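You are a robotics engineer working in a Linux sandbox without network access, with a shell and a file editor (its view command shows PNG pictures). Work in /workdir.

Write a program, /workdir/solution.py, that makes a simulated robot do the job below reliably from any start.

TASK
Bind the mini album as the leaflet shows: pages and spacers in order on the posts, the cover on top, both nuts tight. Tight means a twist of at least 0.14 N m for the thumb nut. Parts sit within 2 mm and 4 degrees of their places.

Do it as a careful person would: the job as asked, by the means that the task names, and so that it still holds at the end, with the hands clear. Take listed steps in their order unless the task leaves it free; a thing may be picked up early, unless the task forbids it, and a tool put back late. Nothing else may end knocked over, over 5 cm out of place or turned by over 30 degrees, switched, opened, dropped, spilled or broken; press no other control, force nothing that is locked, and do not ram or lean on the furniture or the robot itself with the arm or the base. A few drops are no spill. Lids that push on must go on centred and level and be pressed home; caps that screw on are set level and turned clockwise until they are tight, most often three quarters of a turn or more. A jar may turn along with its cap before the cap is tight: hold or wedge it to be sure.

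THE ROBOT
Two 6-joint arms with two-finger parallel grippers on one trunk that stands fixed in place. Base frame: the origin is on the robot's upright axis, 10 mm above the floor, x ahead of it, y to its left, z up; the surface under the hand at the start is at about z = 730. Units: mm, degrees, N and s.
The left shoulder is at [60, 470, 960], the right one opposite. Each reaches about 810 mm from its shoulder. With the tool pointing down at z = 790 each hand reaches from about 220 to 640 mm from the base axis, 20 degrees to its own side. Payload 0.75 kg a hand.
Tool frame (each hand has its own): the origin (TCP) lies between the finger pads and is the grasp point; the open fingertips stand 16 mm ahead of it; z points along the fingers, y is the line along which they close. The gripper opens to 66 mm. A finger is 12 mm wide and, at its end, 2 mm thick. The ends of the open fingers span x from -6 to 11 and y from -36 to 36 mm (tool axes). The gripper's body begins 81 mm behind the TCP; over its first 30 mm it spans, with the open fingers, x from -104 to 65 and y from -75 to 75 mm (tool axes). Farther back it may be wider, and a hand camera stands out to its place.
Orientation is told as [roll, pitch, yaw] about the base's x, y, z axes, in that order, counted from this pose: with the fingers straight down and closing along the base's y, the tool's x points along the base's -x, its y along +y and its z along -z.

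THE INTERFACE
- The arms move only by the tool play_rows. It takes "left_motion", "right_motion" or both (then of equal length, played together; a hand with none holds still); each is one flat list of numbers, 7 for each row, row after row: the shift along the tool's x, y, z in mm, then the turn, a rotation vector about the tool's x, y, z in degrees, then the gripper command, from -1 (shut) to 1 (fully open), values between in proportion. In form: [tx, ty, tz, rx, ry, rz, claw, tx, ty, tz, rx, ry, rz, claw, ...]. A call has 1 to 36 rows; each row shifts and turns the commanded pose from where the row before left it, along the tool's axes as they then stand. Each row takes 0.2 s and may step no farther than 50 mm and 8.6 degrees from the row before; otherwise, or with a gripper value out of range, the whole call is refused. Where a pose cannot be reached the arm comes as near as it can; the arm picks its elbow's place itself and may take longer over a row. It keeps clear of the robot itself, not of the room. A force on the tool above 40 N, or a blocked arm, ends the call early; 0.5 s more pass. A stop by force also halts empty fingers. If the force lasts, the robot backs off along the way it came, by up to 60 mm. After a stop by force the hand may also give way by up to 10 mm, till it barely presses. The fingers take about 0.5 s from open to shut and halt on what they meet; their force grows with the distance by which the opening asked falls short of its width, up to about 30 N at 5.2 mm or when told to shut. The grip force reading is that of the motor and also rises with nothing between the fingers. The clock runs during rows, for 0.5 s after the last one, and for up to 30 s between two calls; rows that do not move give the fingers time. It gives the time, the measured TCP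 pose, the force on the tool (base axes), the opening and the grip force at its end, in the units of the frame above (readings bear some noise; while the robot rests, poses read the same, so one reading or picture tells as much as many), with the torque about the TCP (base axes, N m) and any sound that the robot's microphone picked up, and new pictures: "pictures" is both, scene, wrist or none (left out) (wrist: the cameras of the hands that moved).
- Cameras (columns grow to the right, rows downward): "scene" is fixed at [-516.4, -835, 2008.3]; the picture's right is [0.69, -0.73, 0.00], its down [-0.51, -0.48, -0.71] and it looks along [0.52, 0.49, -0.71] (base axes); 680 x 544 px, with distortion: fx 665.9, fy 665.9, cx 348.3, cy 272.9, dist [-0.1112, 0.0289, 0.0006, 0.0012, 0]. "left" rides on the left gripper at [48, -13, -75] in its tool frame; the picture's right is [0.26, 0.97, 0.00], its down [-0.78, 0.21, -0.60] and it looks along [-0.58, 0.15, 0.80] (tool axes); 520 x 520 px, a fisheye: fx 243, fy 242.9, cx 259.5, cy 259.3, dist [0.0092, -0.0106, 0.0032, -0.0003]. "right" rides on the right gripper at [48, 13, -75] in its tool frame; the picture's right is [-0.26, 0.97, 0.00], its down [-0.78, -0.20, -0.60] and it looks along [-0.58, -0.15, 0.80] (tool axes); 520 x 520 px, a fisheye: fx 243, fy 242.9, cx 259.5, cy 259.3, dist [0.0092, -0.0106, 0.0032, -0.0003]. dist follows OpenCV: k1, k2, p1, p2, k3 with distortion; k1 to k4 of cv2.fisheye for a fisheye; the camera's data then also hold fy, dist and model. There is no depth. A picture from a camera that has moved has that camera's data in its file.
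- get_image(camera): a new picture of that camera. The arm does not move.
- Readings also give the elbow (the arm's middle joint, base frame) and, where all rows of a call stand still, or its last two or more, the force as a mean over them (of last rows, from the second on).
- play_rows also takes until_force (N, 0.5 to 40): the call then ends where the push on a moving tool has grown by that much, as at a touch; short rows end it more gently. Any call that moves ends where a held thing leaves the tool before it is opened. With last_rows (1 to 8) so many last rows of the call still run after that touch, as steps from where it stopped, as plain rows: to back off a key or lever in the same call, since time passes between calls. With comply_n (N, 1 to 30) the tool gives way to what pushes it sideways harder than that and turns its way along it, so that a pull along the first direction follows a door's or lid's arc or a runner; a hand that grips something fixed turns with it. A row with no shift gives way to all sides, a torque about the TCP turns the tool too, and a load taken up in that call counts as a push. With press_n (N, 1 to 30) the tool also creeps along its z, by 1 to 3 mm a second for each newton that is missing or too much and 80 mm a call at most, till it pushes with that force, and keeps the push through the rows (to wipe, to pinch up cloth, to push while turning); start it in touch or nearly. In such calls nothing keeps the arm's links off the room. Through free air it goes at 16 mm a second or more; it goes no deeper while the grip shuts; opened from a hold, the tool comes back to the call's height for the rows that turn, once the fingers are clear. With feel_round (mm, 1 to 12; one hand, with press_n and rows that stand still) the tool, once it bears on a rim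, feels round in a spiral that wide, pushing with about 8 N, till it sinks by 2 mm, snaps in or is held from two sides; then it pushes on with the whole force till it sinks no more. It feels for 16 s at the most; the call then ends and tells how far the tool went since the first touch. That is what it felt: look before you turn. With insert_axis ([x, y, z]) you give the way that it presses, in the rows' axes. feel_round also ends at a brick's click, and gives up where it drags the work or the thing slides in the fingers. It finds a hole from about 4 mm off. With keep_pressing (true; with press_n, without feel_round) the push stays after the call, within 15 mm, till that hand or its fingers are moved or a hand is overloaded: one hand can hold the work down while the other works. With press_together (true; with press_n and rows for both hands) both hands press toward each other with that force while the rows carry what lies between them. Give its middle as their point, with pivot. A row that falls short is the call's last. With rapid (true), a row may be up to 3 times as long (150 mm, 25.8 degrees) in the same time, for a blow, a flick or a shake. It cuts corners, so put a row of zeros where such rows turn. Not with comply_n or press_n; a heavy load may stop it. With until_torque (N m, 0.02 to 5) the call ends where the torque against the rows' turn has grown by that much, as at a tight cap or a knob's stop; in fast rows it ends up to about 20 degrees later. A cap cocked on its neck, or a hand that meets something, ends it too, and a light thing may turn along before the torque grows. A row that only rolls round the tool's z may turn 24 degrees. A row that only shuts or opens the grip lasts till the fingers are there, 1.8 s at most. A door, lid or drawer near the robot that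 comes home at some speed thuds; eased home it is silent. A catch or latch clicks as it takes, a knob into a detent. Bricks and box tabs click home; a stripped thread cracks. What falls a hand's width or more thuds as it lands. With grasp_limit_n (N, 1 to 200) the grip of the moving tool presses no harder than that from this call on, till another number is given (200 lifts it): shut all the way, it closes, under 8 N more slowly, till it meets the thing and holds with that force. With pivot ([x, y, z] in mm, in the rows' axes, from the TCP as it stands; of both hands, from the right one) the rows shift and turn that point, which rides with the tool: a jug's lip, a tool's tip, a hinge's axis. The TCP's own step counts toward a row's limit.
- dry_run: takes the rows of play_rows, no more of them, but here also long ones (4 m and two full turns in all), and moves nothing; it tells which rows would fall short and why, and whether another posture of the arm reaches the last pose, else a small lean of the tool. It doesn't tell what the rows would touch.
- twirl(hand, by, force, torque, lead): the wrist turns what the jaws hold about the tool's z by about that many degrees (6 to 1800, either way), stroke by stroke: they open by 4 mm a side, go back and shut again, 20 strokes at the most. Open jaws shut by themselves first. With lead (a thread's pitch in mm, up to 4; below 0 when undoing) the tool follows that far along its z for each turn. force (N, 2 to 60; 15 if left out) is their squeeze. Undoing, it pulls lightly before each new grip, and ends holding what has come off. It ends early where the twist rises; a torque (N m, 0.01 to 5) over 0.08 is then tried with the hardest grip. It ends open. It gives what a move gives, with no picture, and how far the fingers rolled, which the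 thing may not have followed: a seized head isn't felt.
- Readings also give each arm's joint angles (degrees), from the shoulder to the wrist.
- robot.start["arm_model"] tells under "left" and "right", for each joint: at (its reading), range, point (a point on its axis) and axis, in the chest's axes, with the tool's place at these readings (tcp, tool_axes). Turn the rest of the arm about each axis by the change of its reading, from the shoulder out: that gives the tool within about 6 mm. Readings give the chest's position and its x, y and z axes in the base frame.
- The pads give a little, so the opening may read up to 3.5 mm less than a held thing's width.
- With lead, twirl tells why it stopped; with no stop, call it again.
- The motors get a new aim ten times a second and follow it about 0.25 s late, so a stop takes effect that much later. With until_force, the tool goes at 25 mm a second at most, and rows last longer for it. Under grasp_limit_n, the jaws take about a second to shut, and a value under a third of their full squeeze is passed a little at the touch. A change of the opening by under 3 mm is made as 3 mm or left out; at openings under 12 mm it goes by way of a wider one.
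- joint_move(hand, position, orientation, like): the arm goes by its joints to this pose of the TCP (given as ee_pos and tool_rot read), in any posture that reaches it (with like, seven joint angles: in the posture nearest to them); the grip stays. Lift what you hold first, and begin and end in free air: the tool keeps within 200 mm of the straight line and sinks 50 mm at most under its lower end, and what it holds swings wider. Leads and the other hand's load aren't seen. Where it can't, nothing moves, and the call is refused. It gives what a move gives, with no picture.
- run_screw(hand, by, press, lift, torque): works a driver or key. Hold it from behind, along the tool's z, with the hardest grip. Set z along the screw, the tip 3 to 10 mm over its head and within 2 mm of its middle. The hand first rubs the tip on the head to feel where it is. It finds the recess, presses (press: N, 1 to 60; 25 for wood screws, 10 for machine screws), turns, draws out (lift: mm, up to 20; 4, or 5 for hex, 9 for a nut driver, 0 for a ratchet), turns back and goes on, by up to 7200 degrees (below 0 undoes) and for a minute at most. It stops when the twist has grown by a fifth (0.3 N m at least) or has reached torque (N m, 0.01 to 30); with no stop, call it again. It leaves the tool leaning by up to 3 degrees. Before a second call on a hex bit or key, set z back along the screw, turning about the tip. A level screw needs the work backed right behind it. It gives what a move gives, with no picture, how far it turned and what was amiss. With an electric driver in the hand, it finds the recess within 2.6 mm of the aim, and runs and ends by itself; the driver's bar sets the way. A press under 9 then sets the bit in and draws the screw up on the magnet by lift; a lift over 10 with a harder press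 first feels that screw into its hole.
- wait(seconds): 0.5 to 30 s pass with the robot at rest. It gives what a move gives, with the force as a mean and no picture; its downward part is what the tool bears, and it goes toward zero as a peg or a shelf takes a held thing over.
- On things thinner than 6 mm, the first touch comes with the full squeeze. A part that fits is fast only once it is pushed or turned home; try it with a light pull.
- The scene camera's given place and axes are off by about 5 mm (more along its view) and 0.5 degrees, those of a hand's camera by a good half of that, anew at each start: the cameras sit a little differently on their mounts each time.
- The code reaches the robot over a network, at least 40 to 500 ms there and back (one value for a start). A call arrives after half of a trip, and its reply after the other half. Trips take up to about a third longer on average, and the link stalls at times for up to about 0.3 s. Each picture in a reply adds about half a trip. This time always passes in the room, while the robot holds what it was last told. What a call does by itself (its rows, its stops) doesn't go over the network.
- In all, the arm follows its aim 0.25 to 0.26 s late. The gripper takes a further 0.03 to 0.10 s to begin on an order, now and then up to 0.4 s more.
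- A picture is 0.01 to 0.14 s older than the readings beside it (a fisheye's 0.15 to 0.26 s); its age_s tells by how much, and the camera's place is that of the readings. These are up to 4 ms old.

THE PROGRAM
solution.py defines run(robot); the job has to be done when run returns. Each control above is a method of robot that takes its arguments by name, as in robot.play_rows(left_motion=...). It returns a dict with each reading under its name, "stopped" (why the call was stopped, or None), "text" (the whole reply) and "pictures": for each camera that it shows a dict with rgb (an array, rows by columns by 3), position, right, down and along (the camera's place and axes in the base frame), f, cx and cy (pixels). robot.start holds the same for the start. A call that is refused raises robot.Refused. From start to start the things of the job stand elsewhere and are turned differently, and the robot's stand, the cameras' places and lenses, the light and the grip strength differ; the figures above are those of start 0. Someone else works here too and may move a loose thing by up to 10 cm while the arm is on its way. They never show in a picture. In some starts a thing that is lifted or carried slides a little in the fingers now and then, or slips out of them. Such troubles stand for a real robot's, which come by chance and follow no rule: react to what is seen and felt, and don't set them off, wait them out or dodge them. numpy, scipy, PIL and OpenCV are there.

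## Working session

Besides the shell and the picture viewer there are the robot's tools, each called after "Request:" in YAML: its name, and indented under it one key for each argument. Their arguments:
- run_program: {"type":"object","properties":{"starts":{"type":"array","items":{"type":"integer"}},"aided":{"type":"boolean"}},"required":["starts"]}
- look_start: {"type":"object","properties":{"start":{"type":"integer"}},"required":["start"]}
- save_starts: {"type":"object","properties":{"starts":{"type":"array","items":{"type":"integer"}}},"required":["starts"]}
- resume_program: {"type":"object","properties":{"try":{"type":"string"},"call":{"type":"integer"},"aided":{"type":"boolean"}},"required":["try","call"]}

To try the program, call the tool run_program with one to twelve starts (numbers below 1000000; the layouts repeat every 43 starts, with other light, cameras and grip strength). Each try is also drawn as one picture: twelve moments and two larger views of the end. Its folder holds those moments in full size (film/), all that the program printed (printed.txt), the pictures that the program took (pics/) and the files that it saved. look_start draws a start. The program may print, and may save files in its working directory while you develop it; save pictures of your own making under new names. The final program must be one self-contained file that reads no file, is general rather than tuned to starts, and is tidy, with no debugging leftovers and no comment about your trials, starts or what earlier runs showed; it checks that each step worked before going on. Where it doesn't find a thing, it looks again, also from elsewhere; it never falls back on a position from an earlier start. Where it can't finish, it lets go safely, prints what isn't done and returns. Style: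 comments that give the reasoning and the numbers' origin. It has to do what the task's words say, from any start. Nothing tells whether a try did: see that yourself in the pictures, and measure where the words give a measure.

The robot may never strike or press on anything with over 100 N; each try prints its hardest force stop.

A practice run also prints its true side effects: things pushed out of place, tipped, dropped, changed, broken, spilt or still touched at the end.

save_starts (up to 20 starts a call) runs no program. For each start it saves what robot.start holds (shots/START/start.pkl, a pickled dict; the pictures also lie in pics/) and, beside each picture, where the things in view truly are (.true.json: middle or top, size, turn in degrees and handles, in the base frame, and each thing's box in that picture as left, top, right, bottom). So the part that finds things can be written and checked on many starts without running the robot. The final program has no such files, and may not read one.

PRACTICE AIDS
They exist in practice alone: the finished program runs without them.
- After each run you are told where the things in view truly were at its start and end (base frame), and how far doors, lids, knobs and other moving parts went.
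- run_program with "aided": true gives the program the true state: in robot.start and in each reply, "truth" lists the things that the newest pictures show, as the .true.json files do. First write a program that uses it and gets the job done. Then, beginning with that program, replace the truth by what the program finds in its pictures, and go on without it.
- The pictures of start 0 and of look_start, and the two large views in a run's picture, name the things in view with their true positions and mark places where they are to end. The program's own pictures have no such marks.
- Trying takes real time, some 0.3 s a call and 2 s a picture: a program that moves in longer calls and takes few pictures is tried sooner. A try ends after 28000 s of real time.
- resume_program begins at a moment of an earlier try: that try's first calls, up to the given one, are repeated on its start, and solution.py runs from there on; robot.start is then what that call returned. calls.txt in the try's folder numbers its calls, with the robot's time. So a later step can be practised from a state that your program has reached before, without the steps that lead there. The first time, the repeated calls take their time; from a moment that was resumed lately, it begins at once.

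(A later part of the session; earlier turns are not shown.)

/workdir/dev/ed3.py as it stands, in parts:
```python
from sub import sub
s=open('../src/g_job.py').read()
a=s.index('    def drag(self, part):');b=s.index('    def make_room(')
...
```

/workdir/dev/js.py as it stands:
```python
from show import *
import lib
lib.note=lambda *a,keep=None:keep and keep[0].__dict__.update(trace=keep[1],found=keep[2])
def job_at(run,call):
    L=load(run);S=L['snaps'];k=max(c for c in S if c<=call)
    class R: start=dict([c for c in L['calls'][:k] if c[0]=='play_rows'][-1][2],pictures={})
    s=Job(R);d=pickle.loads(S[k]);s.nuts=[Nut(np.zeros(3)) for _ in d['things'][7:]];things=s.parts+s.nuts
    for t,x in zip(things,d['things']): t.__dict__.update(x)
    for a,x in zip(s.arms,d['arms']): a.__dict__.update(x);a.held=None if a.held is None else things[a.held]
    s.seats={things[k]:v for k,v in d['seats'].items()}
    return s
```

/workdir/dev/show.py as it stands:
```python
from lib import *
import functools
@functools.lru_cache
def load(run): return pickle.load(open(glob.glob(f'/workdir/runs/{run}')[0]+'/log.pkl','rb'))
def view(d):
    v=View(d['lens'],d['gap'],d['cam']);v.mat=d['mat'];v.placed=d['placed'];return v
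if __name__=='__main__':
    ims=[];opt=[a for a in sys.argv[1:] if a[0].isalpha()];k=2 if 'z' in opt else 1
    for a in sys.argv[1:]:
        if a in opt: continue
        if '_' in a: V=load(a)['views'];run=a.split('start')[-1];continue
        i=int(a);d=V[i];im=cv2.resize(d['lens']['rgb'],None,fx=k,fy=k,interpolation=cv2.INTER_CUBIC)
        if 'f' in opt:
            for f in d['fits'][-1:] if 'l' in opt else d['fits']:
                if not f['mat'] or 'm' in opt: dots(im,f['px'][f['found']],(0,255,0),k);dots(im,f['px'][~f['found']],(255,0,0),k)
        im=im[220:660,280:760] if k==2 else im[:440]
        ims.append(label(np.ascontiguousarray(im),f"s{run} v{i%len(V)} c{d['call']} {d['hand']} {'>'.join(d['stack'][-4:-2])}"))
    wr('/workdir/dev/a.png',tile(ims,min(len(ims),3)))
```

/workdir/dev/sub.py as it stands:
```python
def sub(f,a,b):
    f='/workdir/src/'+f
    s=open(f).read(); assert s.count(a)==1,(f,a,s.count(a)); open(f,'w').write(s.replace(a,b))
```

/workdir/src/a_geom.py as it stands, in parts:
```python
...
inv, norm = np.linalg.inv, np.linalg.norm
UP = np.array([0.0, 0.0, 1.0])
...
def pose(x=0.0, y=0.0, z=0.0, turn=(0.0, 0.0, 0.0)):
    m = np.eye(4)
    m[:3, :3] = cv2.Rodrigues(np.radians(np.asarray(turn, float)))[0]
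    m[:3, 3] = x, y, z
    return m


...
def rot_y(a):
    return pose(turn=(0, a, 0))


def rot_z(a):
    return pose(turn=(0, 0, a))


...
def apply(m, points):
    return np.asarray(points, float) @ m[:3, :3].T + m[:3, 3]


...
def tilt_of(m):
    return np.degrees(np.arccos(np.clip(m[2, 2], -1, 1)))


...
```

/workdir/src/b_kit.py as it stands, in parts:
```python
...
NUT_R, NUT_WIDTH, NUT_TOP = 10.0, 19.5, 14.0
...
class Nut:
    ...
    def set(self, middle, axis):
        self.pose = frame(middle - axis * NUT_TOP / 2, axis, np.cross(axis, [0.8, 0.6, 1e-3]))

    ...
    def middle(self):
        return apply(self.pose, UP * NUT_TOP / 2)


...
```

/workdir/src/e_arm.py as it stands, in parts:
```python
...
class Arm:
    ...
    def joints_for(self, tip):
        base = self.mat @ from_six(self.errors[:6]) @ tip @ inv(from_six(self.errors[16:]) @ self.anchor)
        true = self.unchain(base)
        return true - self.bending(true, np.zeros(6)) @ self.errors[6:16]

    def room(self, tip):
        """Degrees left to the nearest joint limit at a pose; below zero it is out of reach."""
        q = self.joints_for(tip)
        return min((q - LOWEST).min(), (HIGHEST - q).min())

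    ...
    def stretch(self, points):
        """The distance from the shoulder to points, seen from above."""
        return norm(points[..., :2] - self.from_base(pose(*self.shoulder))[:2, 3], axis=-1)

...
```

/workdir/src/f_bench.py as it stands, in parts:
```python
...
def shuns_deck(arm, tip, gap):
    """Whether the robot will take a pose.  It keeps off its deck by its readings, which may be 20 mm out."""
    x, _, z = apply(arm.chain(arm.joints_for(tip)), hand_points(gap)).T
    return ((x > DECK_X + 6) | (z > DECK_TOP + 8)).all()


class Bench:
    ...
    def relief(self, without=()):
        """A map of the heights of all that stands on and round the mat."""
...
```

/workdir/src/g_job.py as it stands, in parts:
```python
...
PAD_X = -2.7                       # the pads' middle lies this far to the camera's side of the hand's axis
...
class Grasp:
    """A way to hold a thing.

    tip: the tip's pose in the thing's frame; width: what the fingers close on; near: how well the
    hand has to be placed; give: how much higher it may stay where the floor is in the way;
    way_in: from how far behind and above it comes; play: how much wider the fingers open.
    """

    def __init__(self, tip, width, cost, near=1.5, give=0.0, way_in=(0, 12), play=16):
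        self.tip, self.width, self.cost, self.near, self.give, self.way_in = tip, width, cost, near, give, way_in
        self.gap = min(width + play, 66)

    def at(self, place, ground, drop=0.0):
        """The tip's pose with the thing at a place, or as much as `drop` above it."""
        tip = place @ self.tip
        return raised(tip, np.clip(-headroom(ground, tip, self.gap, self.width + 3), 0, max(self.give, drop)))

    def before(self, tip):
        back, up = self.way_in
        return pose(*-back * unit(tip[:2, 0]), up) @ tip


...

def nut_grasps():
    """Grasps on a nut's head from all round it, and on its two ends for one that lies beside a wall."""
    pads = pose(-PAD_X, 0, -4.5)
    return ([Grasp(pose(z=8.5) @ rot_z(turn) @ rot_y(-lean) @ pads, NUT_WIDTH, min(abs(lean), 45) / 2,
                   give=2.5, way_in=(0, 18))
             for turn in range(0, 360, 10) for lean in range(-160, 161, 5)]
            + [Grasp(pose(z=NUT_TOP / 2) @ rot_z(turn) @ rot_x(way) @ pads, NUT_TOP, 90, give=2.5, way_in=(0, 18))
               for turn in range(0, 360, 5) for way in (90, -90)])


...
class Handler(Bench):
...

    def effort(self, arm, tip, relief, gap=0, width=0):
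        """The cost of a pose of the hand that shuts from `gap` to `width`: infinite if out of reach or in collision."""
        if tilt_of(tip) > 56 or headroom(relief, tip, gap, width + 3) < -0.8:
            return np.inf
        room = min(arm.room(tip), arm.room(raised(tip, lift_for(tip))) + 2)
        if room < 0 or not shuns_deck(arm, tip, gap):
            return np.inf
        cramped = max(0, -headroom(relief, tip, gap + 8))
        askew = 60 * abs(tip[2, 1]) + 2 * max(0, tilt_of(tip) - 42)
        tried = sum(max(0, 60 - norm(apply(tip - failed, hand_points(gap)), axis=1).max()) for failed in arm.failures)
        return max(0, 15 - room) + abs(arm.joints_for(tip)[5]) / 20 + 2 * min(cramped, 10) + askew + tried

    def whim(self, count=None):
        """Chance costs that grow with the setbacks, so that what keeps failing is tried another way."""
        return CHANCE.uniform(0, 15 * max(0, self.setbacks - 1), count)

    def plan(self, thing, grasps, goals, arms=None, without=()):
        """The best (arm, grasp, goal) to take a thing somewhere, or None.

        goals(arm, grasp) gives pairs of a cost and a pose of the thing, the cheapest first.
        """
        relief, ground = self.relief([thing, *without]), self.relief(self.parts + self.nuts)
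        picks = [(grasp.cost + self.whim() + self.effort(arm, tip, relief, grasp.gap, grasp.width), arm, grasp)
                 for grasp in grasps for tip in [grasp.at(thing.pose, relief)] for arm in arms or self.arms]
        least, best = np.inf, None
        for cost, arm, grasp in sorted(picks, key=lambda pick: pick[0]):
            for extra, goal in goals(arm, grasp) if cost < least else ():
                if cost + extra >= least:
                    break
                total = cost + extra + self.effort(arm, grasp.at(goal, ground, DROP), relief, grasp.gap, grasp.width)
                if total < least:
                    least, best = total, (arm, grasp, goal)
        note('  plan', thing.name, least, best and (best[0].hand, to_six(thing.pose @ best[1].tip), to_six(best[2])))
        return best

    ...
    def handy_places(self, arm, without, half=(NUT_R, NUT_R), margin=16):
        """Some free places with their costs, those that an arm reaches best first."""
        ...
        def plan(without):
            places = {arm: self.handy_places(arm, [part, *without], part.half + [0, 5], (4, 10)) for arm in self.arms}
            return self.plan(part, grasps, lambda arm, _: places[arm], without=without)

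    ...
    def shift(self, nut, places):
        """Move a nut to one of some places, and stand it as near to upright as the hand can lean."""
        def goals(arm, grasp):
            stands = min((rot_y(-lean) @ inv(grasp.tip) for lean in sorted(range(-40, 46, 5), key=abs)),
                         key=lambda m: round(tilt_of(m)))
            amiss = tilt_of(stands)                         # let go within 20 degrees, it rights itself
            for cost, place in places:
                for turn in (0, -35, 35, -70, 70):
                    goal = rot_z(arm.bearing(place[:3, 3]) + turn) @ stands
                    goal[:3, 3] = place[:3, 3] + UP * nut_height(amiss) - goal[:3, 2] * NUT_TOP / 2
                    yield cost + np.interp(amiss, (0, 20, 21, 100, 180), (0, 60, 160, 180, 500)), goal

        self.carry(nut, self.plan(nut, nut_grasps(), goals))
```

```bash
cd /workdir && ls runs/054_start57 | head; grep -n "examine\|nut" runs/054_start57/notes.txt | head -20 | cut -c1-200; cat dev/lay.py; cat dev/jumps.py
```

```text
calls.txt
film
film.png
log.pkl
notes.txt
pics
printed.txt
solution.py
18:[c8 v3]   nuts [(array([-164.96, -140.04,    7.  ]), np.float64(1.33)), (array([-11.24, 207.28,  -2.  ]), np.float64(0.66))]
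156:[c131 v50] # add_nut
157:[c135 v53]   examine 3 [-164.28 -139.69    6.78] [ 0.   -0.08  1.  ] 1.43
158:[c135 v53]   plan thumb nut 0.78 ('left', array([-163.48, -139.09,    3.  ,    0.  ,    0.  ,   36.87]), array([-164.28, -139.69,    0.  ,    0.  ,    0.  ,   36.87]))
159:[c136 v54]   nut 1.31 [-164.   -140.03    7.  ] [ 0.28 -0.34 -0.  ]
160:[c137 v55]   nut 1.42 [-164.18 -140.06    7.  ] [-0.18 -0.03  0.  ]
162:[c139 v56]   nut 1.30 [-0.58 -0.07  4.05] [-0.12 -0.07  0.  ]
164:[c141 v57]   nut 0.95 [-0.26  0.14  4.05] [0.32 0.14 0.  ]
166:[c142 v58]   nut 0.91 [-1.05 -0.22  4.05] [-0.78 -0.22 -0.  ]
171:[c147 v59]   nut 0.86 [-0.84 -0.1   4.05] [ 0.21 -0.1  -0.  ]
178:[c155 v61]   nut 1.04 [   6.85 -109.21   32.77] [ 0.7  -0.37 -0.  ]
184:[c160 v62]   nut 1.18 [   7.23 -108.66   32.17] [ 1.03 -0.42  0.  ]
190:[c165 v63]   nut 1.11 [   7.44 -107.7    31.57] [ 0.62 -0.95  0.  ]
196:[c168 v64]   nut 0.94 [   6.92 -107.03   30.97] [ 0.48  0.16 -0.  ]
202:[c173 v65]   nut 1.23 [   6.93 -107.87   30.37] [ 0.92 -0.19 -0.  ]
208:[c176 v66]   nut 1.20 [   6.46 -107.61   29.77] [ 0.68 -0.55  0.  ]
214:[c179 v67]   nut 0.89 [   6.85 -107.17   29.17] [ 1.11 -0.22  0.  ]
222:[c183 v68]   nut 1.30 [   5.42 -107.39   28.57] [ 0.4  -1.03  0.  ]
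228:[c198 v69]   nut 1.33 [   5.5  -107.18   28.57] [ 0.53 -0.82  0.  ]
234:[c212 v70]   nut 1.31 [   5.36 -107.26   28.57] [ 0.56 -0.87  0.  ]
import re,glob,sys,numpy as np
for run in sorted(sum((glob.glob('/workdir/runs/'+g) for g in sys.argv[1:]),[])):
    try: L=open(run+'/notes.txt').read().split('\n')
    except: continue
    o=[];low=0
    for l in L:
        m=re.search(r'  low \[(.*)\]',l)
        if m: low=float(m[1].split()[2])
        m=re.search(r'LAYER (.*) \[(.*?)\]',l)
        if m:
            v=np.array(m[2].split(),float);y=0 if 'spacer' in m[1] else 18
            h=[v[2]+np.radians(v[3])*y-np.radians(v[4])*x for x in(-55,55)]
            o.append(f'{m[1][:2]}({low:.0f}) {h[0]:4.1f} {h[1]:4.1f}')
    if o: print(f"{run.split('/')[-1]:12}",' | '.join(o))
from js import *
for run in sorted(glob.glob('/workdir/runs/'+sys.argv[1])):
    run=run.split('/')[-1];seen=set()
    for i,d in enumerate(load(run)['views']):
        if d['placed'] is None: continue
        j=to_six(inv(d['mat'])@d['cam']@inv(d['guess']));j[:3]=(inv(d['mat'])@d['cam']-d['guess'])[:3,3]
        if norm(j[:3])>(6 if d['hand'] in seen else 20) or not d['placed']:
            print(run[4:],i,d['hand'][0],d['stack'][-3],d['placed'],d['guess'][:3,3].round(),j.round(1),[(round(float(f['share']),2),int(f['found'].sum()),((inv(f['seen'])@d['cam'])[:3,3]-d['guess'][:3,3]).round().astype(int).tolist()) for f in d['fits'] if f['mat']])
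        seen.add(d['hand'])
    load.cache_clear()
```

```bash
cd /workdir && python - <<'E'
import pickle,glob,json,numpy as np
d=pickle.load(open(sorted(glob.glob('shots/*/start.pkl'))[0],'rb'))
m=d['arm_model']['left']
print([ (j['range']) for j in m['joints']] if 'joints' in m else m.keys())
for s in sorted(glob.glob('shots/*'),key=lambda x:int(x.split('/')[-1])):
    f=glob.glob(s+'/pics/*scene*.true.json')
    if not f: continue
    t=json.load(open(f[0]))
    t=t if isinstance(t,list) else t.get('things',t)
    o=[]
    for x in (t if isinstance(t,list) else t.values()):
        if 'nut' in json.dumps(x)[:80]:
            p=np.array(x.get('middle',x.get('top')))
            o.append((p.round().tolist(),int(min(np.hypot(p[0]-60,p[1]-470),np.hypot(p[0]-60,p[1]+470)))))
    print(s,o)
E
cat dev/sim.py | head -70
```

```text
dict_keys(['at', 'range', 'point', 'axis', 'slides', 'tcp', 'tool_axes'])
"""Kinematic dry run with perfect perception."""
import sys,pickle,glob,time,json,os,traceback
LOG=[]
def note(*a,keep=None): LOG.append(" ".join(f"{x:.2f}" if isinstance(x,(float,np.floating)) else str(x) for x in a))
exec(''.join(open(f).read() for f in sorted(glob.glob('/workdir/src/[a-y]*.py'))))
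np.set_printoptions(suppress=True,precision=1,linewidth=200)
def truths(s):
    T={}
    for c in ['scene','left','right']:
        for t in json.load(open(f'/workdir/shots/{s}/pics/000_{c}.true.json'))['things']: T[(t['name'],tuple(t['centre']))]=t
    b=[t for t in T.values() if t['name']=='album project board'][0]
    return pose(*b['centre'][:2],b['foot_top_z'][1]-8)@rot_z(b['yaw']),list(T.values())
class V: placed=True
class R:
    class Refused(Exception): pass
W={}
def play(self,rows,picture=False,**o):
    self.parked=False;W['calls']+=1
    self.reply=dict(stopped=None,**{self.hand+'_ft_torque':[0,0,.3 if abs(rows[-1][5])==5 or W['turn']>2100 else 0] if rows else [0]*3,self.hand+'_ft_force':0})
    if rows and o.get('until_torque'): W['turn']+=sum(r[5] for r in rows)
    self.q=self.asked.copy(); 
    if self.claw>-1: self.gap=(self.claw+1)*33
    elif not W.get('in'+self.hand): self.gap=0
    if self.claw>-1: W['in'+self.hand]=False
_send=Arm.send
def send(self,aims,still=0,picture=False,**o):
    job=W['job'];q0=self.q.copy()
    if len(aims):
        rel=job.relief([self.held]+W.get('target',[])+[n for n in job.nuts if n in job.seats and norm((n.middle-self.tip[:3,3])[:2])<12]);worst=(99,None);near=999;wh=99
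        other=job.arms[self.side>0];op=apply(other.tip,hand_points(round(other.gap)))
        gap=round(self.gap if self.claw==-1 else (self.claw+1)*33)
        for q in aims:
            self.q=np.array(q);t=self.tip
            h=headroom(rel,t,gap)
            if self.held:
                b=self.held.bodies[0];P=np.array([[x,y,z] for x in np.linspace(b[:,0].min(),b[:,0].max(),25) for y in np.linspace(b[:,1].min(),b[:,1].max(),7) for z in (0,b[:,2].max())])*(1 if self.held in job.parts else [.6,.6,1])
                P=apply(t@self.in_hand,P);hh=(P[:,2]-height_at(rel,P))
                st=[f.name for f in traceback.extract_stack()]
                if 'work_down' not in st: wh=min(wh,hh.min())
            if h<worst[0]: worst=(h,t[:3,3])
            near=min(near,norm(apply(t,hand_points(gap))[:,None]-op,axis=-1).min())
            lim=min((q-LOWEST).min(),(HIGHEST-q).min())
        if worst[0]<-3.5 or wh<-2 or near<25: W['warn'].append(f"{self.hand} {'>'.join(f.name for f in traceback.extract_stack()[-7:-2])} hand {worst[0]:.0f} {worst[1]} held {wh:.0f} other {near:.0f}")
    self.q=q0;_send(self,aims,still,picture,**o)
_sink=Arm.sink
def sink(self,d,**o):
    if sys._getframe(1).f_code.co_name=='steady': d-=1
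    _sink(self,d,**o)
Arm.sink=sink;Arm.press=lambda *a:None
Arm.play=play;Arm.send=send
Arm.friction=lambda s,q:(np.zeros(6),np.zeros(6))
def calibrate(s,arm):
    arm.mat=W['mat'];arm.other.park();arm.move(arm.from_base(pose(380,150*arm.side,960)@rot_z(-90*arm.side)));return V
def look(s,arm):
    W['pics']+=1
    if arm.held: arm.held.pose=arm.tip@arm.in_hand
    return V
def search(s,part,views=()):
    if not views: assert list(s.close_views(part.pose[:3,3],100,[-20])) or W['warn'].append('no close view '+part.name) or 1
def search_nuts(s,*a): s.nuts=W['nuts']
def examine(s,nut):
    n=len(list(s.close_views(nut.middle,50,(45,-60,-10))))
    if n<3: W['warn'].append(f'examine {n} views')
    if n<2: raise Trouble('few views')
_put=Handler.put
def put(s,arm,place):
    t=arm.held;W['target']=[t];_put(s,arm,place);W['target']=[]
    if t in s.nuts:
        m,a=t.middle,t.pose[:3,2];tilt=tilt_of(t.pose)
        a=UP if tilt<22 else -UP if tilt>140 else unit(a*[1,1,0]) if tilt>62 else unit(a*[1,1,0])*np.sin(np.radians(43))+UP*np.cos(np.radians(43))AttributeError: 'NoneType' object has no attribute 'rint'

The above exception was the direct cause of the following exception:

Traceback (most recent call last):
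  File "<stdin>", line 14, in <module>
TypeError: loop of ufunc does not support argument 0 of type NoneType which has no callable rint method
```

View /workdir/runs/054_start57/film.png

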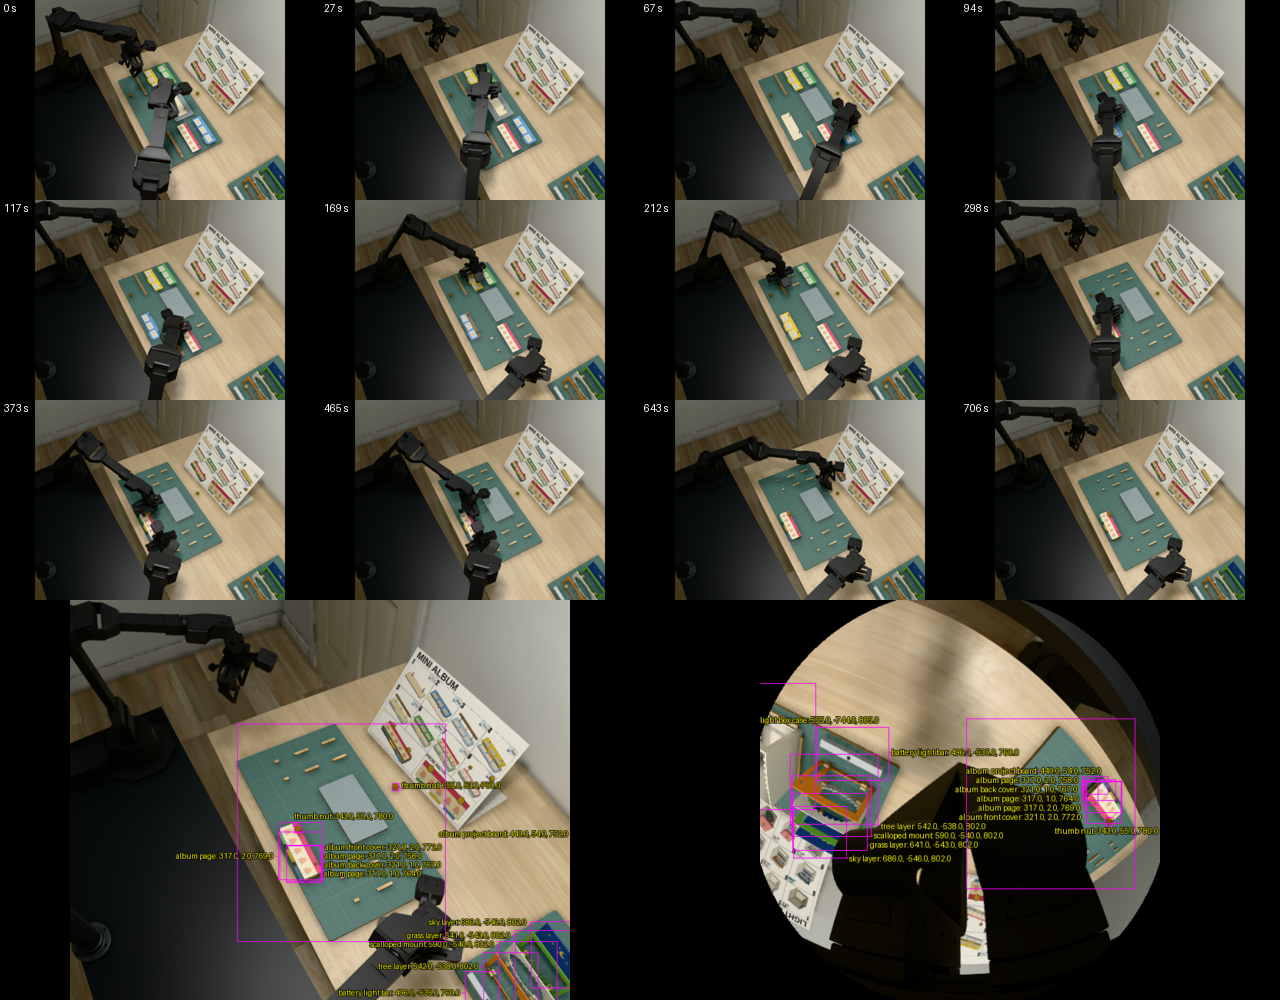

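```bash
cd /workdir && python - <<'E'
import pickle,glob,json,numpy as np
d=pickle.load(open(sorted(glob.glob('shots/*/start.pkl'))[0],'rb'))
m=d['arm_model']['left']
print(m['range'])
for s in sorted(glob.glob('shots/*'),key=lambda x:int(x.split('/')[-1])):
    T={}
    for f in glob.glob(s+'/pics/*.true.json'):
        for t in json.load(open(f))['things']: T[(t['name'],tuple(t['centre']))]=t
    b=[t for t in T.values() if t['name']=='album project board'][0]
    o=[]
    for t in T.values():
        if t['name']=='thumb nut':
            p=np.array(t['centre'])
            o.append((p.round().astype(int).tolist(),int(min(np.hypot(p[0]-60,p[1]-470),np.hypot(p[0]-60,p[1]+470)))))
    print(s,np.round(b['centre']),o)
E
sed -n 70,140p dev/sim.py; grep -h "  nuts \[" runs/05[234]*/notes.txt -m1 | cut -c1-170
```

```text
[[-175.0, 175.0], [-104.0, 70.0], [0.0, 0.0], [2.0, 178.0], [-175.0, 175.0], [-105.0, 126.0], [-175.0, 175.0]]
shots/0 [345. -53. 739.] [([225, -124, 746], 383), ([516, -92, 739], 592)]
shots/1 [431.   2. 745.] [([298, 67, 752], 468), ([616, 93, 752], 671)]
shots/2 [424.  -9. 747.] [([273, -202, 755], 342), ([323, 217, 755], 364)]
shots/3 [394.  25. 749.] [([261, -69, 756], 448), ([527, -195, 756], 541)]
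shots/4 [430.   5. 740.] [([316, -126, 747], 428), ([339, -160, 747], 417)]
shots/5 [405. -75. 749.] [([325, -49, 756], 497), ([606, 89, 747], 665)]
shots/6 [382.  98. 742.] [([525, -58, 750], 621), ([588, 277, 743], 562)]
shots/7 [374. -63. 749.] [([299, 17, 756], 512), ([316, -152, 756], 408)]
shots/8 [390.  38. 747.] [([276, 20, 755], 499), ([582, 51, 746], 669)]
shots/9 [396.   7. 752.] [([573, -7, 753], 691), ([569, -157, 750], 597)]
shots/10 [343.  77. 739.] [([274, -16, 747], 501), ([234, -42, 747], 462)]
shots/11 [406. 171. 749.] [([564, 319, 747], 526), ([315, -49, 756], 492)]
shots/12 [382.  93. 749.] [([604, 0, 748], 718), ([571, 114, 748], 622)]
shots/13 [454. -58. 747.] [([324, -147, 754], 417), ([669, -148, 745], 688)]
shots/14 [449.  53. 755.] [([655, 52, 753], 727), ([319, 225, 762], 356)]
shots/15 [455.  82. 744.] [([355, -44, 751], 518), ([354, -100, 751], 472)]
shots/16 [425.  47. 748.] [([296, 56, 756], 476), ([251, 268, 756], 278)]
shots/17 [ 481. -122.  756.] [([608, -328, 763], 566), ([334, -253, 763], 349)]
shots/18 [ 460. -125.  739.] [([673, -103, 738], 714), ([623, -203, 740], 623)]
shots/19 [454. 154. 758.] [([348, 227, 765], 376), ([655, 154, 756], 673)]
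shots/20 [458.   8. 742.] [([642, -80, 740], 700), ([363, 291, 749], 351)]
shots/21 [446. -34. 755.] [([381, -119, 763], 475), ([313, -109, 763], 440)]
shots/22 [476. -25. 744.] [([522, -116, 751], 582), ([528, 234, 744], 524)]
shots/23 [ 364. -130.  745.] [([298, 50, 752], 482), ([244, -236, 752], 297)]
shots/24 [447. -36. 749.] [([316, 7, 757], 529), ([422, -114, 757], 507)]
shots/25 [419. 146. 757.] [([343, 50, 764], 506), ([311, 98, 764], 448)]
shots/26 [420. -71. 740.] [([302, -125, 747], 421), ([353, 33, 747], 526)]
shots/27 [460. -25. 754.] [([375, 61, 762], 516), ([606, -226, 762], 598)]
shots/28 [447.  36. 751.] [([310, -30, 759], 506), ([353, 118, 759], 457)]
shots/29 [415.  13. 747.] [([291, -81, 754], 452), ([293, 56, 754], 475)]
        a=UP if tilt<22 else -UP if tilt>140 else unit(a*[1,1,0]) if tilt>62 else unit(a*[1,1,0])*np.sin(np.radians(43))+UP*np.cos(np.radians(43))
        m[2]=height_at(s.relief([t]),m)+nut_height(np.degrees(np.arccos(a[2])));t.set(m,a)
        W['steps'].append(f'->{tilt:.0f}')
_pick=Handler.pick
def pick(s,arm,thing,grasp):
    t=thing.pose@grasp.tip
    W['steps'].append(f"{thing.name[:3]}:{arm.hand[0]}{tilt_of(t):.0f}"+('T' if grasp.width==40 else ''))
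    W['target']=[thing];_pick(s,arm,thing,grasp);W['target']=[];W['turn']=0
def close(s,arm,thing,width,**o): W['in'+arm.hand]=True;arm.claw=-1;arm.gap=width-1
def measure_layer(s,arm,part,seat): part.pose=s.back.pose@seat
def locate_album(s,view,anywhere=False): s.set_album(s.back.pose);return True
Bench.calibrate,Bench.look,Bench.search,Bench.search_nuts,Bench.examine,Bench.locate,Bench.locate_album=calibrate,look,search,search_nuts,examine,lambda *a:True,locate_album
Handler.put,Handler.pick,Handler.close,Binder.measure_layer=put,pick,close,measure_layer
def sim(s,jitter=None):
    mat,T=truths(s);R.start=pickle.load(open(f'/workdir/shots/{s}/start.pkl','rb'))
    rnd=np.random.default_rng(jitter or s);job=Job(R);nuts=[]
    for t in T:
        p=apply(inv(mat),t['centre'])
        if t['name']=='thumb nut':
            n=Nut(p);out=np.degrees(np.arctan2(p[1],0)) if abs(p[1])>150 and t['tilt']<60 else rnd.uniform(0,360)
            p[2]=p[2] if t['tilt']%180>3 else height_at(job.relief(job.parts),p)+7 if job.arms[0].__dict__.update(mat=mat) or job.arms[1].__dict__.update(mat=mat) or 1 else 0
            n.set(p,(rot_z(out)@rot_y(t['tilt']))[:3,2]);nuts.append(n)
        if t['name']=='album back cover': job.back.pose=pose(*p[:2],8*(p[2]>20))@rot_z(t['yaw']-yaw_of(mat))
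    if jitter: mat=pose(*rnd.normal(0,[12,25]),0)@mat@rot_z(rnd.normal(0,4))
    W.clear();W.update(mat=mat,job=job,nuts=nuts,calls=0,pics=0,warn=[],steps=[],turn=0);LOG.clear()
    for a in job.arms: a.mat=mat
    t=time.time()
    try: job.survey();job.work();job.let_go();[a.park() for a in job.arms];res='ok'
    except Trouble as e: res=f'FAIL {e} '+'>'.join(f.name for f in traceback.extract_tb(e.__traceback__)[2:])
    return f"{s:2d} {res} {' '.join(W['steps'])} c{W['calls']} p{W['pics']} {time.time()-t:.0f}s"+''.join('\n      '+w for w in W['warn'][:6])
if __name__=='__main__':
    S=[int(a) for a in sys.argv[1:] if a.isdigit()] or range(30)
    if len(S)==1:
        print(sim(S[0]))
        if 'v' in sys.argv: print('\n'.join(l for l in LOG if not l.startswith('   ')))
    else:
        from multiprocessing import Pool
        for r in Pool(2).imap(sim,S): print(r,flush=True)
[c14 v6]   nuts [(array([ 124.21, -103.04,    7.  ]), np.float64(2.96)), (array([-167.95,  -93.57,    7.  ]), np.float64(1.43))]
[c4 v1]   nuts [(array([ 79.3 , -24.41,   7.  ]), np.float64(1.4)), (array([ -41.44, -131.13,    7.  ]), np.float64(1.37))]
[c4 v1]   nuts [(array([-88.9 , -85.86,   7.  ]), np.float64(0.8)), (array([  76.62, -105.69,    7.  ]), np.float64(0.46))]
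[c4 v1]   nuts [(array([-78.26, -93.24,   7.  ]), np.float64(1.32)), (array([186.87, 162.94,   7.  ]), np.float64(0.94))]
[c4 v1]   nuts [(array([ -63.36, -107.08,    7.  ]), np.float64(1.11)), (array([  89.23, -125.31,    7.  ]), np.float64(0.89))]
[c4 v1]   nuts [(array([121.44, -97.33,   7.  ]), np.float64(1.6)), (array([ -10.72, -129.74,    7.  ]), np.float64(0.74))]
[c4 v1]   nuts [(array([ 79.41, -24.33,   7.  ]), np.float64(1.41)), (array([ -41.21, -130.86,    7.  ]), np.float64(1.39))]
[c6 v2]   nuts [(array([  83.55, -112.18,    7.  ]), np.float64(1.1)), (array([ 20.59, 176.  ,  -2.  ]), np.float64(0.71))]
[c4 v1]   nuts [(array([-126.05,  161.63,    7.  ]), np.float64(0.63)), (array([ -34.31, -144.12,    7.  ]), np.float64(0.61))]
[c4 v1]   nuts [(array([-221.65, -110.96,    7.  ]), np.float64(1.23)), (array([ 200.22, -141.86,    7.  ]), np.float64(1.09))]
[c4 v1]   nuts [(array([199.1 , 162.35,   7.  ]), np.float64(1.22)), (array([ 111.69, -119.03,    7.  ]), np.float64(0.82))]
[c4 v1]   nuts [(array([  99.02, -142.72,    7.  ]), np.float64(1.46)), (array([ 136.13, -130.86,    7.  ]), np.float64(1.14))]
[c4 v1]   nuts [(array([-22.21, -81.32,   7.  ]), np.float64(0.78)), (array([-173.22,  193.62,   -2.  ]), np.float64(0.71))]
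[c4 v1]   nuts [(array([133.52, 164.1 ,   7.  ]), np.float64(0.76)), (array([-208.21,  179.76,   -2.  ]), np.float64(0.7))]
[c4 v1]   nuts [(array([ 96.02, -46.8 ,   7.  ]), np.float64(1.27)), (array([-69.33, -84.32,   7.  ]), np.float64(0.56))]
[c4 v1]   nuts [(array([  35.52, -111.16,    7.  ]), np.float64(1.02)), (array([-42.31, 186.88,  -2.  ]), np.float64(0.61))]
[c8 v3]   nuts [(array([119.83, 205.85,  -2.  ]), np.float64(3.1)), (array([-26.97, 176.71,  -2.  ]), np.float64(0.47))]
[c4 v1]   nuts [(array([ 72.45, -90.07,   7.  ]), np.float64(0.51)), (array([  88.23, -135.58,    7.  ]), np.float64(0.47))]
[c4 v1]   nuts [(array([-106.01,  187.79,   -2.  ]), np.float64(0.8)), (array([ 191.1 , -141.92,    7.  ]), np.float64(0.72))]
[c6 v2]   nuts [(array([ 20.58, 189.08,  -2.  ]), np.float64(1.92)), (array([142.27, 197.23,  -2.  ]), np.float64(0.51))]
[c4 v1]   nuts [(array([  71.67, -141.31,    7.  ]), np.float64(1.64)), (array([118.4 , 200.19,  -2.  ]), np.float64(0.92))]
[c8 v3]   nuts [(array([-164.96, -140.04,    7.  ]), np.float64(1.33)), (array([-11.24, 207.28,  -2.  ]), np.float64(0.66))]
[c4 v1]   nuts [(array([  99.16, -125.1 ,    7.  ]), np.float64(0.7)), (array([ 153.52, -138.92,    7.  ]), np.float64(0.46))]
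[c4 v1]   nuts [(array([-256.21, -115.92,    7.  ]), np.float64(1.0)), (array([ -39.27, -123.04,    7.  ]), np.float64(0.91))]
[c8 v4]   nuts [(array([ 154.04, -120.04,    7.  ]), np.float64(1.53)), (array([178.91, 162.48,   7.  ]), np.float64(0.91))]
[c4 v1]   nuts [(array([-62.09, 204.25,  -2.  ]), np.float64(0.77)), (array([ 45.89, 175.47,  -2.  ]), np.float64(0.7))]
```

```bash
cd /workdir && sed -n 136,350p src/e_arm.py; cat mk.sh; cat dev/res.py | head -40; cd dev; python - <<'E'
from show import *
import glob
for run in sorted(glob.glob('/workdir/runs/05[34]*')):
    run=run.split('/')[-1];L=load(run)
    q=[c[2][h+'_joint angles'][1] for c in L['calls'] if c[0]=='play_rows' and isinstance(c[2],dict) for h in('left','right')]
    print(run,max(q),end='; ');load.cache_clear()
E
```

```text
    # ---- readings and pictures

    def read(self, reply):
        """Take in a reply.  The joint angles come in steps of 0.1, so the TCP's pose refines them."""
        self.reply, h = reply, self.hand
        q = np.delete(np.array(reply[h + "_joint angles"], float), 2)
        roll, pitch, yaw = reply[h + "_tool_rot"]
        tip = pose(*reply[h + "_ee_pos"]) @ rot_z(yaw) @ rot_y(pitch) @ rot_x(roll) @ pose(0, 0, -16)
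        weight = 1 / np.repeat([0.15, 0.05], 3)
        rows = self.jacobian(q) * weight[:, None]
        q += np.linalg.solve(rows.T @ rows + np.eye(6) / 0.03 ** 2,
                             rows.T @ (to_six(inv(self.chain(q)) @ tip) * weight))
        if self.q is not None:
            turned_by = np.where(abs(q - self.q) > 0.05, q - self.q, 0)
            self.slack = np.clip(self.slack - turned_by, -BACKLASH, BACKLASH)
        self.q, self.gap = q, reply[h + "_finger_gap"]

    def picture(self):
        if self.hand not in self.reply["pictures"]:
            self.play([], picture=True)
        view = View(self.reply["pictures"][self.hand], self.gap, self.camera)
        self.reply = dict(self.reply, pictures={})
        return view

    def learn(self, tip):
        """Refine the model from a pose of the tip that a picture gave."""
        prior, noise = self.errors.copy(), np.diag(np.repeat([0.5, 0.12], 3) ** 2)
        for first in (True, False, False):
            guess = self.modelled(self.q, self.slack)
            r, p = guess[:3, :3], guess[:3, 3]
            by_mat = -np.block([[r.T, np.radians(r.T @ np.cross(np.eye(3), p).T)], [0 * r, r.T]])
            slope = np.c_[by_mat, self.jacobian(self.q) @ self.bending(self.q, self.slack), np.eye(6)]
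            miss = to_six(inv(guess) @ tip)
            if first and miss @ inv(slope @ self.doubt @ slope.T + noise) @ miss > 7 ** 2:
                for arm in (self, self.other):                  # the mat is light: a fingertip has dragged it
                    arm.doubt[[0, 1, 5], [0, 1, 5]] += np.square([8, 8, 1])
            gain = self.doubt @ slope.T @ inv(slope @ self.doubt @ slope.T + noise)
            self.errors = prior + gain @ (miss + slope @ (self.errors - prior))
        self.doubt -= gain @ slope @ self.doubt
        self.anchor = inv(self.modelled(self.q, self.slack)) @ tip

    def look(self, hidden=()):
        """A picture with the mat found in it.  `hidden`: corners of the things that cover the mat."""
        view = self.picture()
        guess, pivot = self.camera @ inv(self.tip), self.tip[:3, 3]
        bare = view.masked(guess, hidden)
        fit = Fit(bare, guess, MAT_SHAPE, (2, 2, 2, 0.5, 0.5, 0.5), pivot)
        for spread, anew in (((3, 3, 3, 1, 1, 1), 1), ((12, 12, 8, 3, 3, 3), 1), ((12, 12, 1, 0.3, 0.3, 0.3), 0)):
            if fit.least < 0.65:
                seen = rough_fit(bare, guess if anew else fit.seen, MAT_SHAPE, spread, pivot, 4 * spread[0] + 4)
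                fit = max(fit, Fit(bare, seen, MAT_SHAPE, spread, pivot), key=lambda f: f.count)
        view.placed = fit.least > 0.45 and fit.count > 50
        if view.placed:
            self.learn(inv(right_square(bare, fit.seen, pivot)) @ self.camera)
        view.mat = self.camera @ inv(self.tip)
        return view

    # ---- moving

    def friction(self, q):
        """Per joint: how far it sags from its aim, and how far it trails it in either direction."""
        load = self.loads(q)[0]
        return (np.array([0, 0.95 * load - 0.55, 0, 0, 0, 0]),
                np.array([0.15, 0.55 + 0.47 * abs(load), 0.4, 0.2, 0.25, 0.15]))

    def send(self, aims, still=0, picture=False, **options):
        """Play rows that take the motors' aim through these joint angles, then `still` rows of rest."""
        rows, at = [], self.chain(self.asked) @ inv(TIP)
        for aim in aims:
            goal = self.chain(aim) @ inv(TIP)
            whole = to_six(inv(at) @ goal)
            parts = int(max(norm(whole[:3]) / 48, norm(whole[3:]) / 8.4)) + 1
            for left in range(parts, 0, -1):
                step = to_six(inv(at) @ goal) / left
                step = np.r_[step[:3].round(1), step[3:].round(2)]      # as the robot takes them
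                at = at @ from_six(step)
                rows.append([*step, self.claw])
            self.asked = np.array(aim)
        self.play(rows + self.rest(still), picture, **options)

    def rest(self, count):
        return [[0.0] * 6 + [self.claw]] * count

    def play(self, rows, picture=False, **options):
        """Play rows.  A picture is a little older than its readings, so a row of rest goes before it."""
        rows, self.parked = rows + self.rest(picture), False
        for k in range(0, len(rows), 36):
            if picture and k + 36 >= len(rows):
                options["pictures"] = "wrist"
            options[self.hand + "_motion"] = np.ravel(rows[k:k + 36]).tolist()
            self.read(self.robot.play_rows(**options))
            self.other.read(self.reply)
            if self.reply["stopped"]:                           # a stop resets the aims of both hands
                self.other.forget_aim()
            if self.reply["stopped"] or any("out of reach" in key for key in self.reply):
                self.forget_aim()
                why = (self.reply["stopped"] or "out of reach").split(";")[0]
                if "torque grew" not in why:
                    self.failures += [self.tip] * ("left the tool" not in why)
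                    raise Trouble(f"the {self.hand} arm was stopped ({why})")

    def forget_aim(self):
        """After the robot has moved by itself its aim is unsure; the next moves will show it."""
        self.asked, self.gain = self.q - self.friction(self.q)[0], 0.7

    def follow(self, path, free=True, **options):
        """Move the joints along a path, each aimed ahead by as much as its friction holds it back."""
        aims, aim, last, way = [], self.asked.copy(), self.q.copy(), np.zeros(6)
        for q in path:
            sag, band = self.friction(q)
            go = (abs(q - last) > 0.05) | ((q - last) * way > 0)
            way[go], last[go] = np.sign(q - last)[go], q[go]
            aim[go] = (q - sag + band * way + np.where(way > 0, *self.trail))[go]
            aims.append(aim.copy())
        self.send(aims, **options)
        if free:                       # what is left over shows how the aim and the friction truly stand
            over = np.clip(self.q - last, -2, 2) * abs(way)
            self.asked += self.gain * over
            self.trail -= 0.2 * np.clip(over, -0.6, 0.6) * [way > 0, way < 0]
            self.gain = max(0.25, self.gain / 2)

    def move(self, *tips, step=35.0, **options):
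        """Go through these poses of the tip on straight lines, `step` mm in each row at the most."""
        path, q, at = [], self.q, self.tip
        for tip in tips:
            if self.room(tip) < -3:
                self.failures.append(tip)
                raise Trouble("a pose is out of reach")
            goal = self.joints_for(tip)
            goal += BACKLASH * np.sign(goal - q - self.slack)
            a, b = self.chain(q), self.chain(goal)
            rows = int(max(norm(tip[:3, 3] - at[:3, 3]) / step, abs(goal - q).max() / 9,
                           norm(to_six(inv(a) @ b)[3:]) / 7.5)) + 1
            for share in np.arange(1, rows) / rows:
                between = self.chain(q + share * (goal - q))
                between[:3, 3] = a[:3, 3] + share * (b[:3, 3] - a[:3, 3])
                path.append(np.clip(self.unchain(between), LOWEST - 2, HIGHEST + 3))
            path.append(goal)
            q, at = goal, tip
        before = path[-2] if len(path) > 1 else self.q      # ease in, or the arm overshoots
        path[-1:] = [q + share * (before - q) for share in (0.35, 0.1, 0)]
        self.follow(path, **options)

    def settle(self, goal, near, tries=4, points=((0, 0, 0),), above=1.5):
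        """Nudge the hand till its `points` lie within `near` mm of their places, seen from above.

        The joints stick and slip by about a millimetre, so it may take several nudges.  The wrist
        makes most of one toward or from the shoulder, as it slips the least.
        """
        for _ in range(tries):
            miss = apply(goal, points) - apply(self.tip, points)
            if norm(miss[:, :2], axis=1).max() < near and miss[:, 2].mean() > -above:
                return
            shift, turn = miss.mean(0), to_six(goal @ inv(self.tip))[3:]
            shift[:2] = 0.7 * shift[:2] + 0.3 * np.clip(shift[:2] / near, -1, 1)
            shift[2] = min(0, 0.7 * shift[2])
            out = rot_z(self.bearing(goal[:3, 3]))[:3, 0]
            turn = turn * [0.3, 0.3, 1] + np.cross(out, UP) * 0.6 * np.degrees(shift @ out / (HAND + 16))
            step = np.linalg.solve(self.jacobian(self.q), (np.array([shift, turn]) @ self.tip[:3, :3]).ravel())
            self.send([self.asked + step / 2, self.asked + step])

    def sink(self, depth):
        """Lower the aim straight down from where it is, which keeps a nudged hand on its line."""
        down = self.chain(self.q)[:3, :3] @ self.tip[2, :3] * -depth
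        steps = np.linspace(0, 1, 3 + int(abs(depth) / 2))[1:]
        self.send([self.unchain(pose(*down * share) @ self.chain(self.asked)) for share in steps])

    def press(self, force):
        """Bear down on what the tip touches.  It doesn't slide if each joint is aimed ahead by what it gives."""
        levers = np.degrees(self.jacobian(self.q)[:3].T @ -self.tip[2, :3]) / 1000
        sag, band = self.friction(self.q)
        aim = self.q - sag + band * np.tanh(levers / 0.2) + force * levers / STIFFNESS
        self.send(np.linspace(self.asked, aim, 5)[1:])

    def dither(self, size):
        """Circle the wrist a few times, by up to `size` degrees (3.8 mm a degree, less its friction)."""
        k = np.arange(1, 15)
        swing = size * np.minimum(0.4 + 0.055 * k, (14 - k) / 2) * np.exp(0.4j * np.pi * k)
        unturn = -np.cos(np.radians(self.q[4]))                 # the forearm's roll also turns the hand
        self.send([self.asked + [0, 0, 0, s.imag, s.real, unturn * s.imag] for s in swing])

    def roll(self, angle, wait=0, **options):
        """Turn the hand clockwise about its axis, after `wait` rows for the fingers."""
        count = int(abs(angle) / 23.9) + 1
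        step = round(angle / count, 2)
        self.asked[5] -= self.side * step * count
        self.play(self.rest(wait) + [[0.0] * 5 + [step, self.claw]] * count, **options)

    @property
    def rolled(self):
        """How far clockwise the hand stands from the middle of its range."""
        return -self.side * self.q[5]

    @property
    def twist(self):
        """The torque with which the upright hand turns clockwise."""
        return self.reply[self.hand + "_ft_torque"][2]

    def grip(self, gap, still=3, **options):
        """Open or shut the fingers to a gap in mm (with no rows of rest: during the next move)."""
        self.claw = float(np.clip(gap / 33 - 1, -1, 1))
        self.send([], still, **options)

    def travel(self, *tips, **options):
        """Go to the first pose over the things on the mat, then through the others."""
        ends = self.tip, tips[0]
        swings = isinstance(self.held, Part) and abs(wrap(yaw_of(ends[1]) - yaw_of(ends[0]))) > 40
        lifts = [SWING_HEIGHT - m[2, 3] if swings else lift_for(m) for m in ends]
        self.move(*[self.drawn_in(raised(m, lift)) for m, lift in zip(ends, lifts) if lift > 1], *tips, **options)

    def park(self):
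        x, y, z, yaw = PARKED[self.hand]
        if not self.parked:
            self.travel(self.from_base(pose(x, y, z) @ rot_z(yaw)), step=48)
        self.parked = True
#!/bin/bash
# usage: mk.sh [extra files]  -> dev build ; mk.sh final
cd /workdir
if [ "$1" = final ]; then cat src/[a-y]*.py | grep -v '^ *note(' > solution.py; else cat src/[a-y]*.py "$@" src/z_dev.py > solution.py; fi
python -m py_compile solution.py

class Enough(BaseException): pass
def run(robot):
    job = restore(Job(robot), STATE)
    for a in job.arms:
        a.read(robot.start); a.forget_aim(); a.held = None; a.parked = False; a.claw = a.gap / 33 - 1
    n = len(job.seats)
    al = job.add_layer
    def add_layer(p):
        al(p)
        if len(job.seats) >= n + MORE: raise Enough
    job.add_layer = add_layer
    for _ in range(8):
        try: job.recover(); job.work(); break
        except Enough: break
        except (Trouble, robot.Refused) as error:
            note('TROUBLE', error, [f.name for f in traceback.extract_tb(error.__traceback__)]); job.setbacks += 1
MORE = 1
053_start24 65.1; 053_start43 66.7; 053_start44 63.7; 053_start45 63.3; 053_start46 64.1; 053_start47 65.4; 053_start48 65.7; 053_start49 69.8; 053_start50 57.9; 053_start51 65.8; 054_start52 65.9; 054_start53 65.2; 054_start54 68.7; 054_start55 65.2; 054_start56 65.0; 054_start57 62.4; 054_start58 61.8; 054_start59 66.3; 054_start60 65.4; 054_start61 65.6; 
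```

```bash
cd /workdir/dev && python - <<'E'
from sub import sub
sub('g_job.py','''    way_in: from how far behind and above it comes; play: how much wider the fingers open.
    """

    def __init__(self, tip, width, cost, near=1.5, give=0.0, way_in=(0, 12), play=16):
        self.tip, self.width, self.cost, self.near, self.give, self.way_in = tip, width, cost, near, give, way_in
        self.gap = min(width + play, 66)
''','''    way_in: from how far behind and above it comes; play: how much wider the fingers open;
    strain: how many degrees of the joints' margins may be used up to reach the thing.
    """

    def __init__(self, tip, width, cost, near=1.5, give=0.0, way_in=(0, 12), play=16, strain=0.0):
        self.tip, self.width, self.cost, self.near, self.give, self.way_in = tip, width, cost, near, give, way_in
        self.gap, self.strain = min(width + play, 66), strain
''')
sub('g_job.py','''def nut_grasps():
    """Grasps on a nut's head from all round it, and on its two ends for one that lies beside a wall."""
    pads = pose(-PAD_X, 0, -4.5)
    return ([Grasp(pose(z=8.5) @ rot_z(turn) @ rot_y(-lean) @ pads, NUT_WIDTH, min(abs(lean), 45) / 2,
                   give=2.5, way_in=(0, 18))
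''','''def nut_grasps(depth):
    """Grasps on a nut's head from all round it, and on its two ends for one that lies beside a wall.

    The fingertips reach `depth` mm beyond its middle.
    """
    pads = pose(-PAD_X, 0, -depth)
    return ([Grasp(pose(z=8.5) @ rot_z(turn) @ rot_y(-lean) @ pads, NUT_WIDTH, min(abs(lean), 45) / 2,
                   give=2.5, way_in=(0, 18), strain=2.6)
''')
sub('g_job.py','''    def effort(self, arm, tip, relief, gap=0, width=0):''','''    def effort(self, arm, tip, relief, gap=0, width=0, strain=0):''')
sub('g_job.py','''        if room < 0 or not shuns_deck(arm, tip, gap):''','''        if room < -strain or not shuns_deck(arm, tip, gap):''')
sub('g_job.py','''        return max(0, 15 - room) + abs(arm.joints_for(tip)[5]) / 20 + 2 * min(cramped, 10) + askew + tried''',
'''        stretched = max(0, 15 - room, 15 - 20 * room)
        return stretched + abs(arm.joints_for(tip)[5]) / 20 + 2 * min(cramped, 10) + askew + tried''')
sub('g_job.py','''        picks = [(grasp.cost + self.whim() + self.effort(arm, tip, relief, grasp.gap, grasp.width), arm, grasp)
                 for grasp in grasps for tip in [grasp.at(thing.pose, relief)] for arm in arms or self.arms]''',
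'''        picks = [(g.cost + self.whim() + self.effort(arm, tip, relief, g.gap, g.width, g.strain), arm, g)
                 for g in grasps for tip in [g.at(thing.pose, relief)] for arm in arms or self.arms]''')
sub('g_job.py','''        self.carry(nut, self.plan(nut, nut_grasps(), goals))''','''        self.carry(nut, self.plan(nut, nut_grasps(4.5), goals) or self.plan(nut, nut_grasps(0.5), goals))''')
E
cd ..; grep -n "nut_grasps" src/*.py dev/*.py | cut -c1-120; ./mk.sh; cd dev; head -12 show.py; cat > q57.py <<'E'
from js import *
s=job_at('054_start57',280)
nut=[n for n in s.nuts if n not in s.seats][0]
arm=s.arms[0];p0=nut.pose.copy()
np.set_printoptions(suppress=True,precision=1,linewidth=200)
def carry(thing,plan):
    if not plan: print(arm.stretch(nut.middle).round(),'none');return
    a,g,goal=plan;t=g.at(nut.pose,s.relief([nut]))
    print(arm.stretch(nut.middle).round(),a.hand,tilt_of(t).round(),a.room(t).round(1),a.joints_for(t),apply(inv(t),nut.middle),tilt_of(goal).round())
s.carry=carry
for dx in (-40,-20,0,10,20,25,30,35,40):
    nut.set(apply(pose(dx)@p0,(0,0,7)),UP)
    s.shift(nut,s.handy_places(s.arms[1],[nut]))
E
python q57.py
```

```text
src/g_job.py:56:def nut_grasps(depth):
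src/g_job.py:253:        self.carry(nut, self.plan(nut, nut_grasps(4.5), goals) or self.plan(nut, nut_grasps(0.5), goals
from lib import *
import functools
@functools.lru_cache
def load(run): return pickle.load(open(glob.glob(f'/workdir/runs/{run}')[0]+'/log.pkl','rb'))
def view(d):
    v=View(d['lens'],d['gap'],d['cam']);v.mat=d['mat'];v.placed=d['placed'];return v
if __name__=='__main__':
    ims=[];opt=[a for a in sys.argv[1:] if a[0].isalpha()];k=2 if 'z' in opt else 1
    for a in sys.argv[1:]:
        if a in opt: continue
        if '_' in a: V=load(a)['views'];run=a.split('start')[-1];continue
        i=int(a);d=V[i];im=cv2.resize(d['lens']['rgb'],None,fx=k,fy=k,interpolation=cv2.INTER_CUBIC)
703.0 left 40.0 2.0 [ 35.4  64.5  49.  -15.3  25.2  20.2] [-3.7  0.   3.4] 0.0
713.0 left 45.0 1.3 [ 37.4  65.2  50.  -23.6  19.3  29.4] [-3.8 -0.   3.4] 0.0
723.0 left 50.0 -0.2 [ 39.3  66.7  49.8 -36.8  14.8  43.4] [-3.8 -0.   3.5] 5.0
729.0 left 50.0 -0.9 [37.3 67.4 48.4 -4.7 12.2  4.6] [-3.8 -0.   3.5] 5.0
734.0 left 50.0 -2.5 [38.2 69.  44.9 -6.8 14.1  7.1] [-3.8 -0.   3.5] 5.0
737.0 left 50.0 -2.1 [38.6 68.6 45.3 -7.9 14.2  8.5] [-3.8 -0.  -0.5] 5.0
740.0 none
743.0 none
746.0 none
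```

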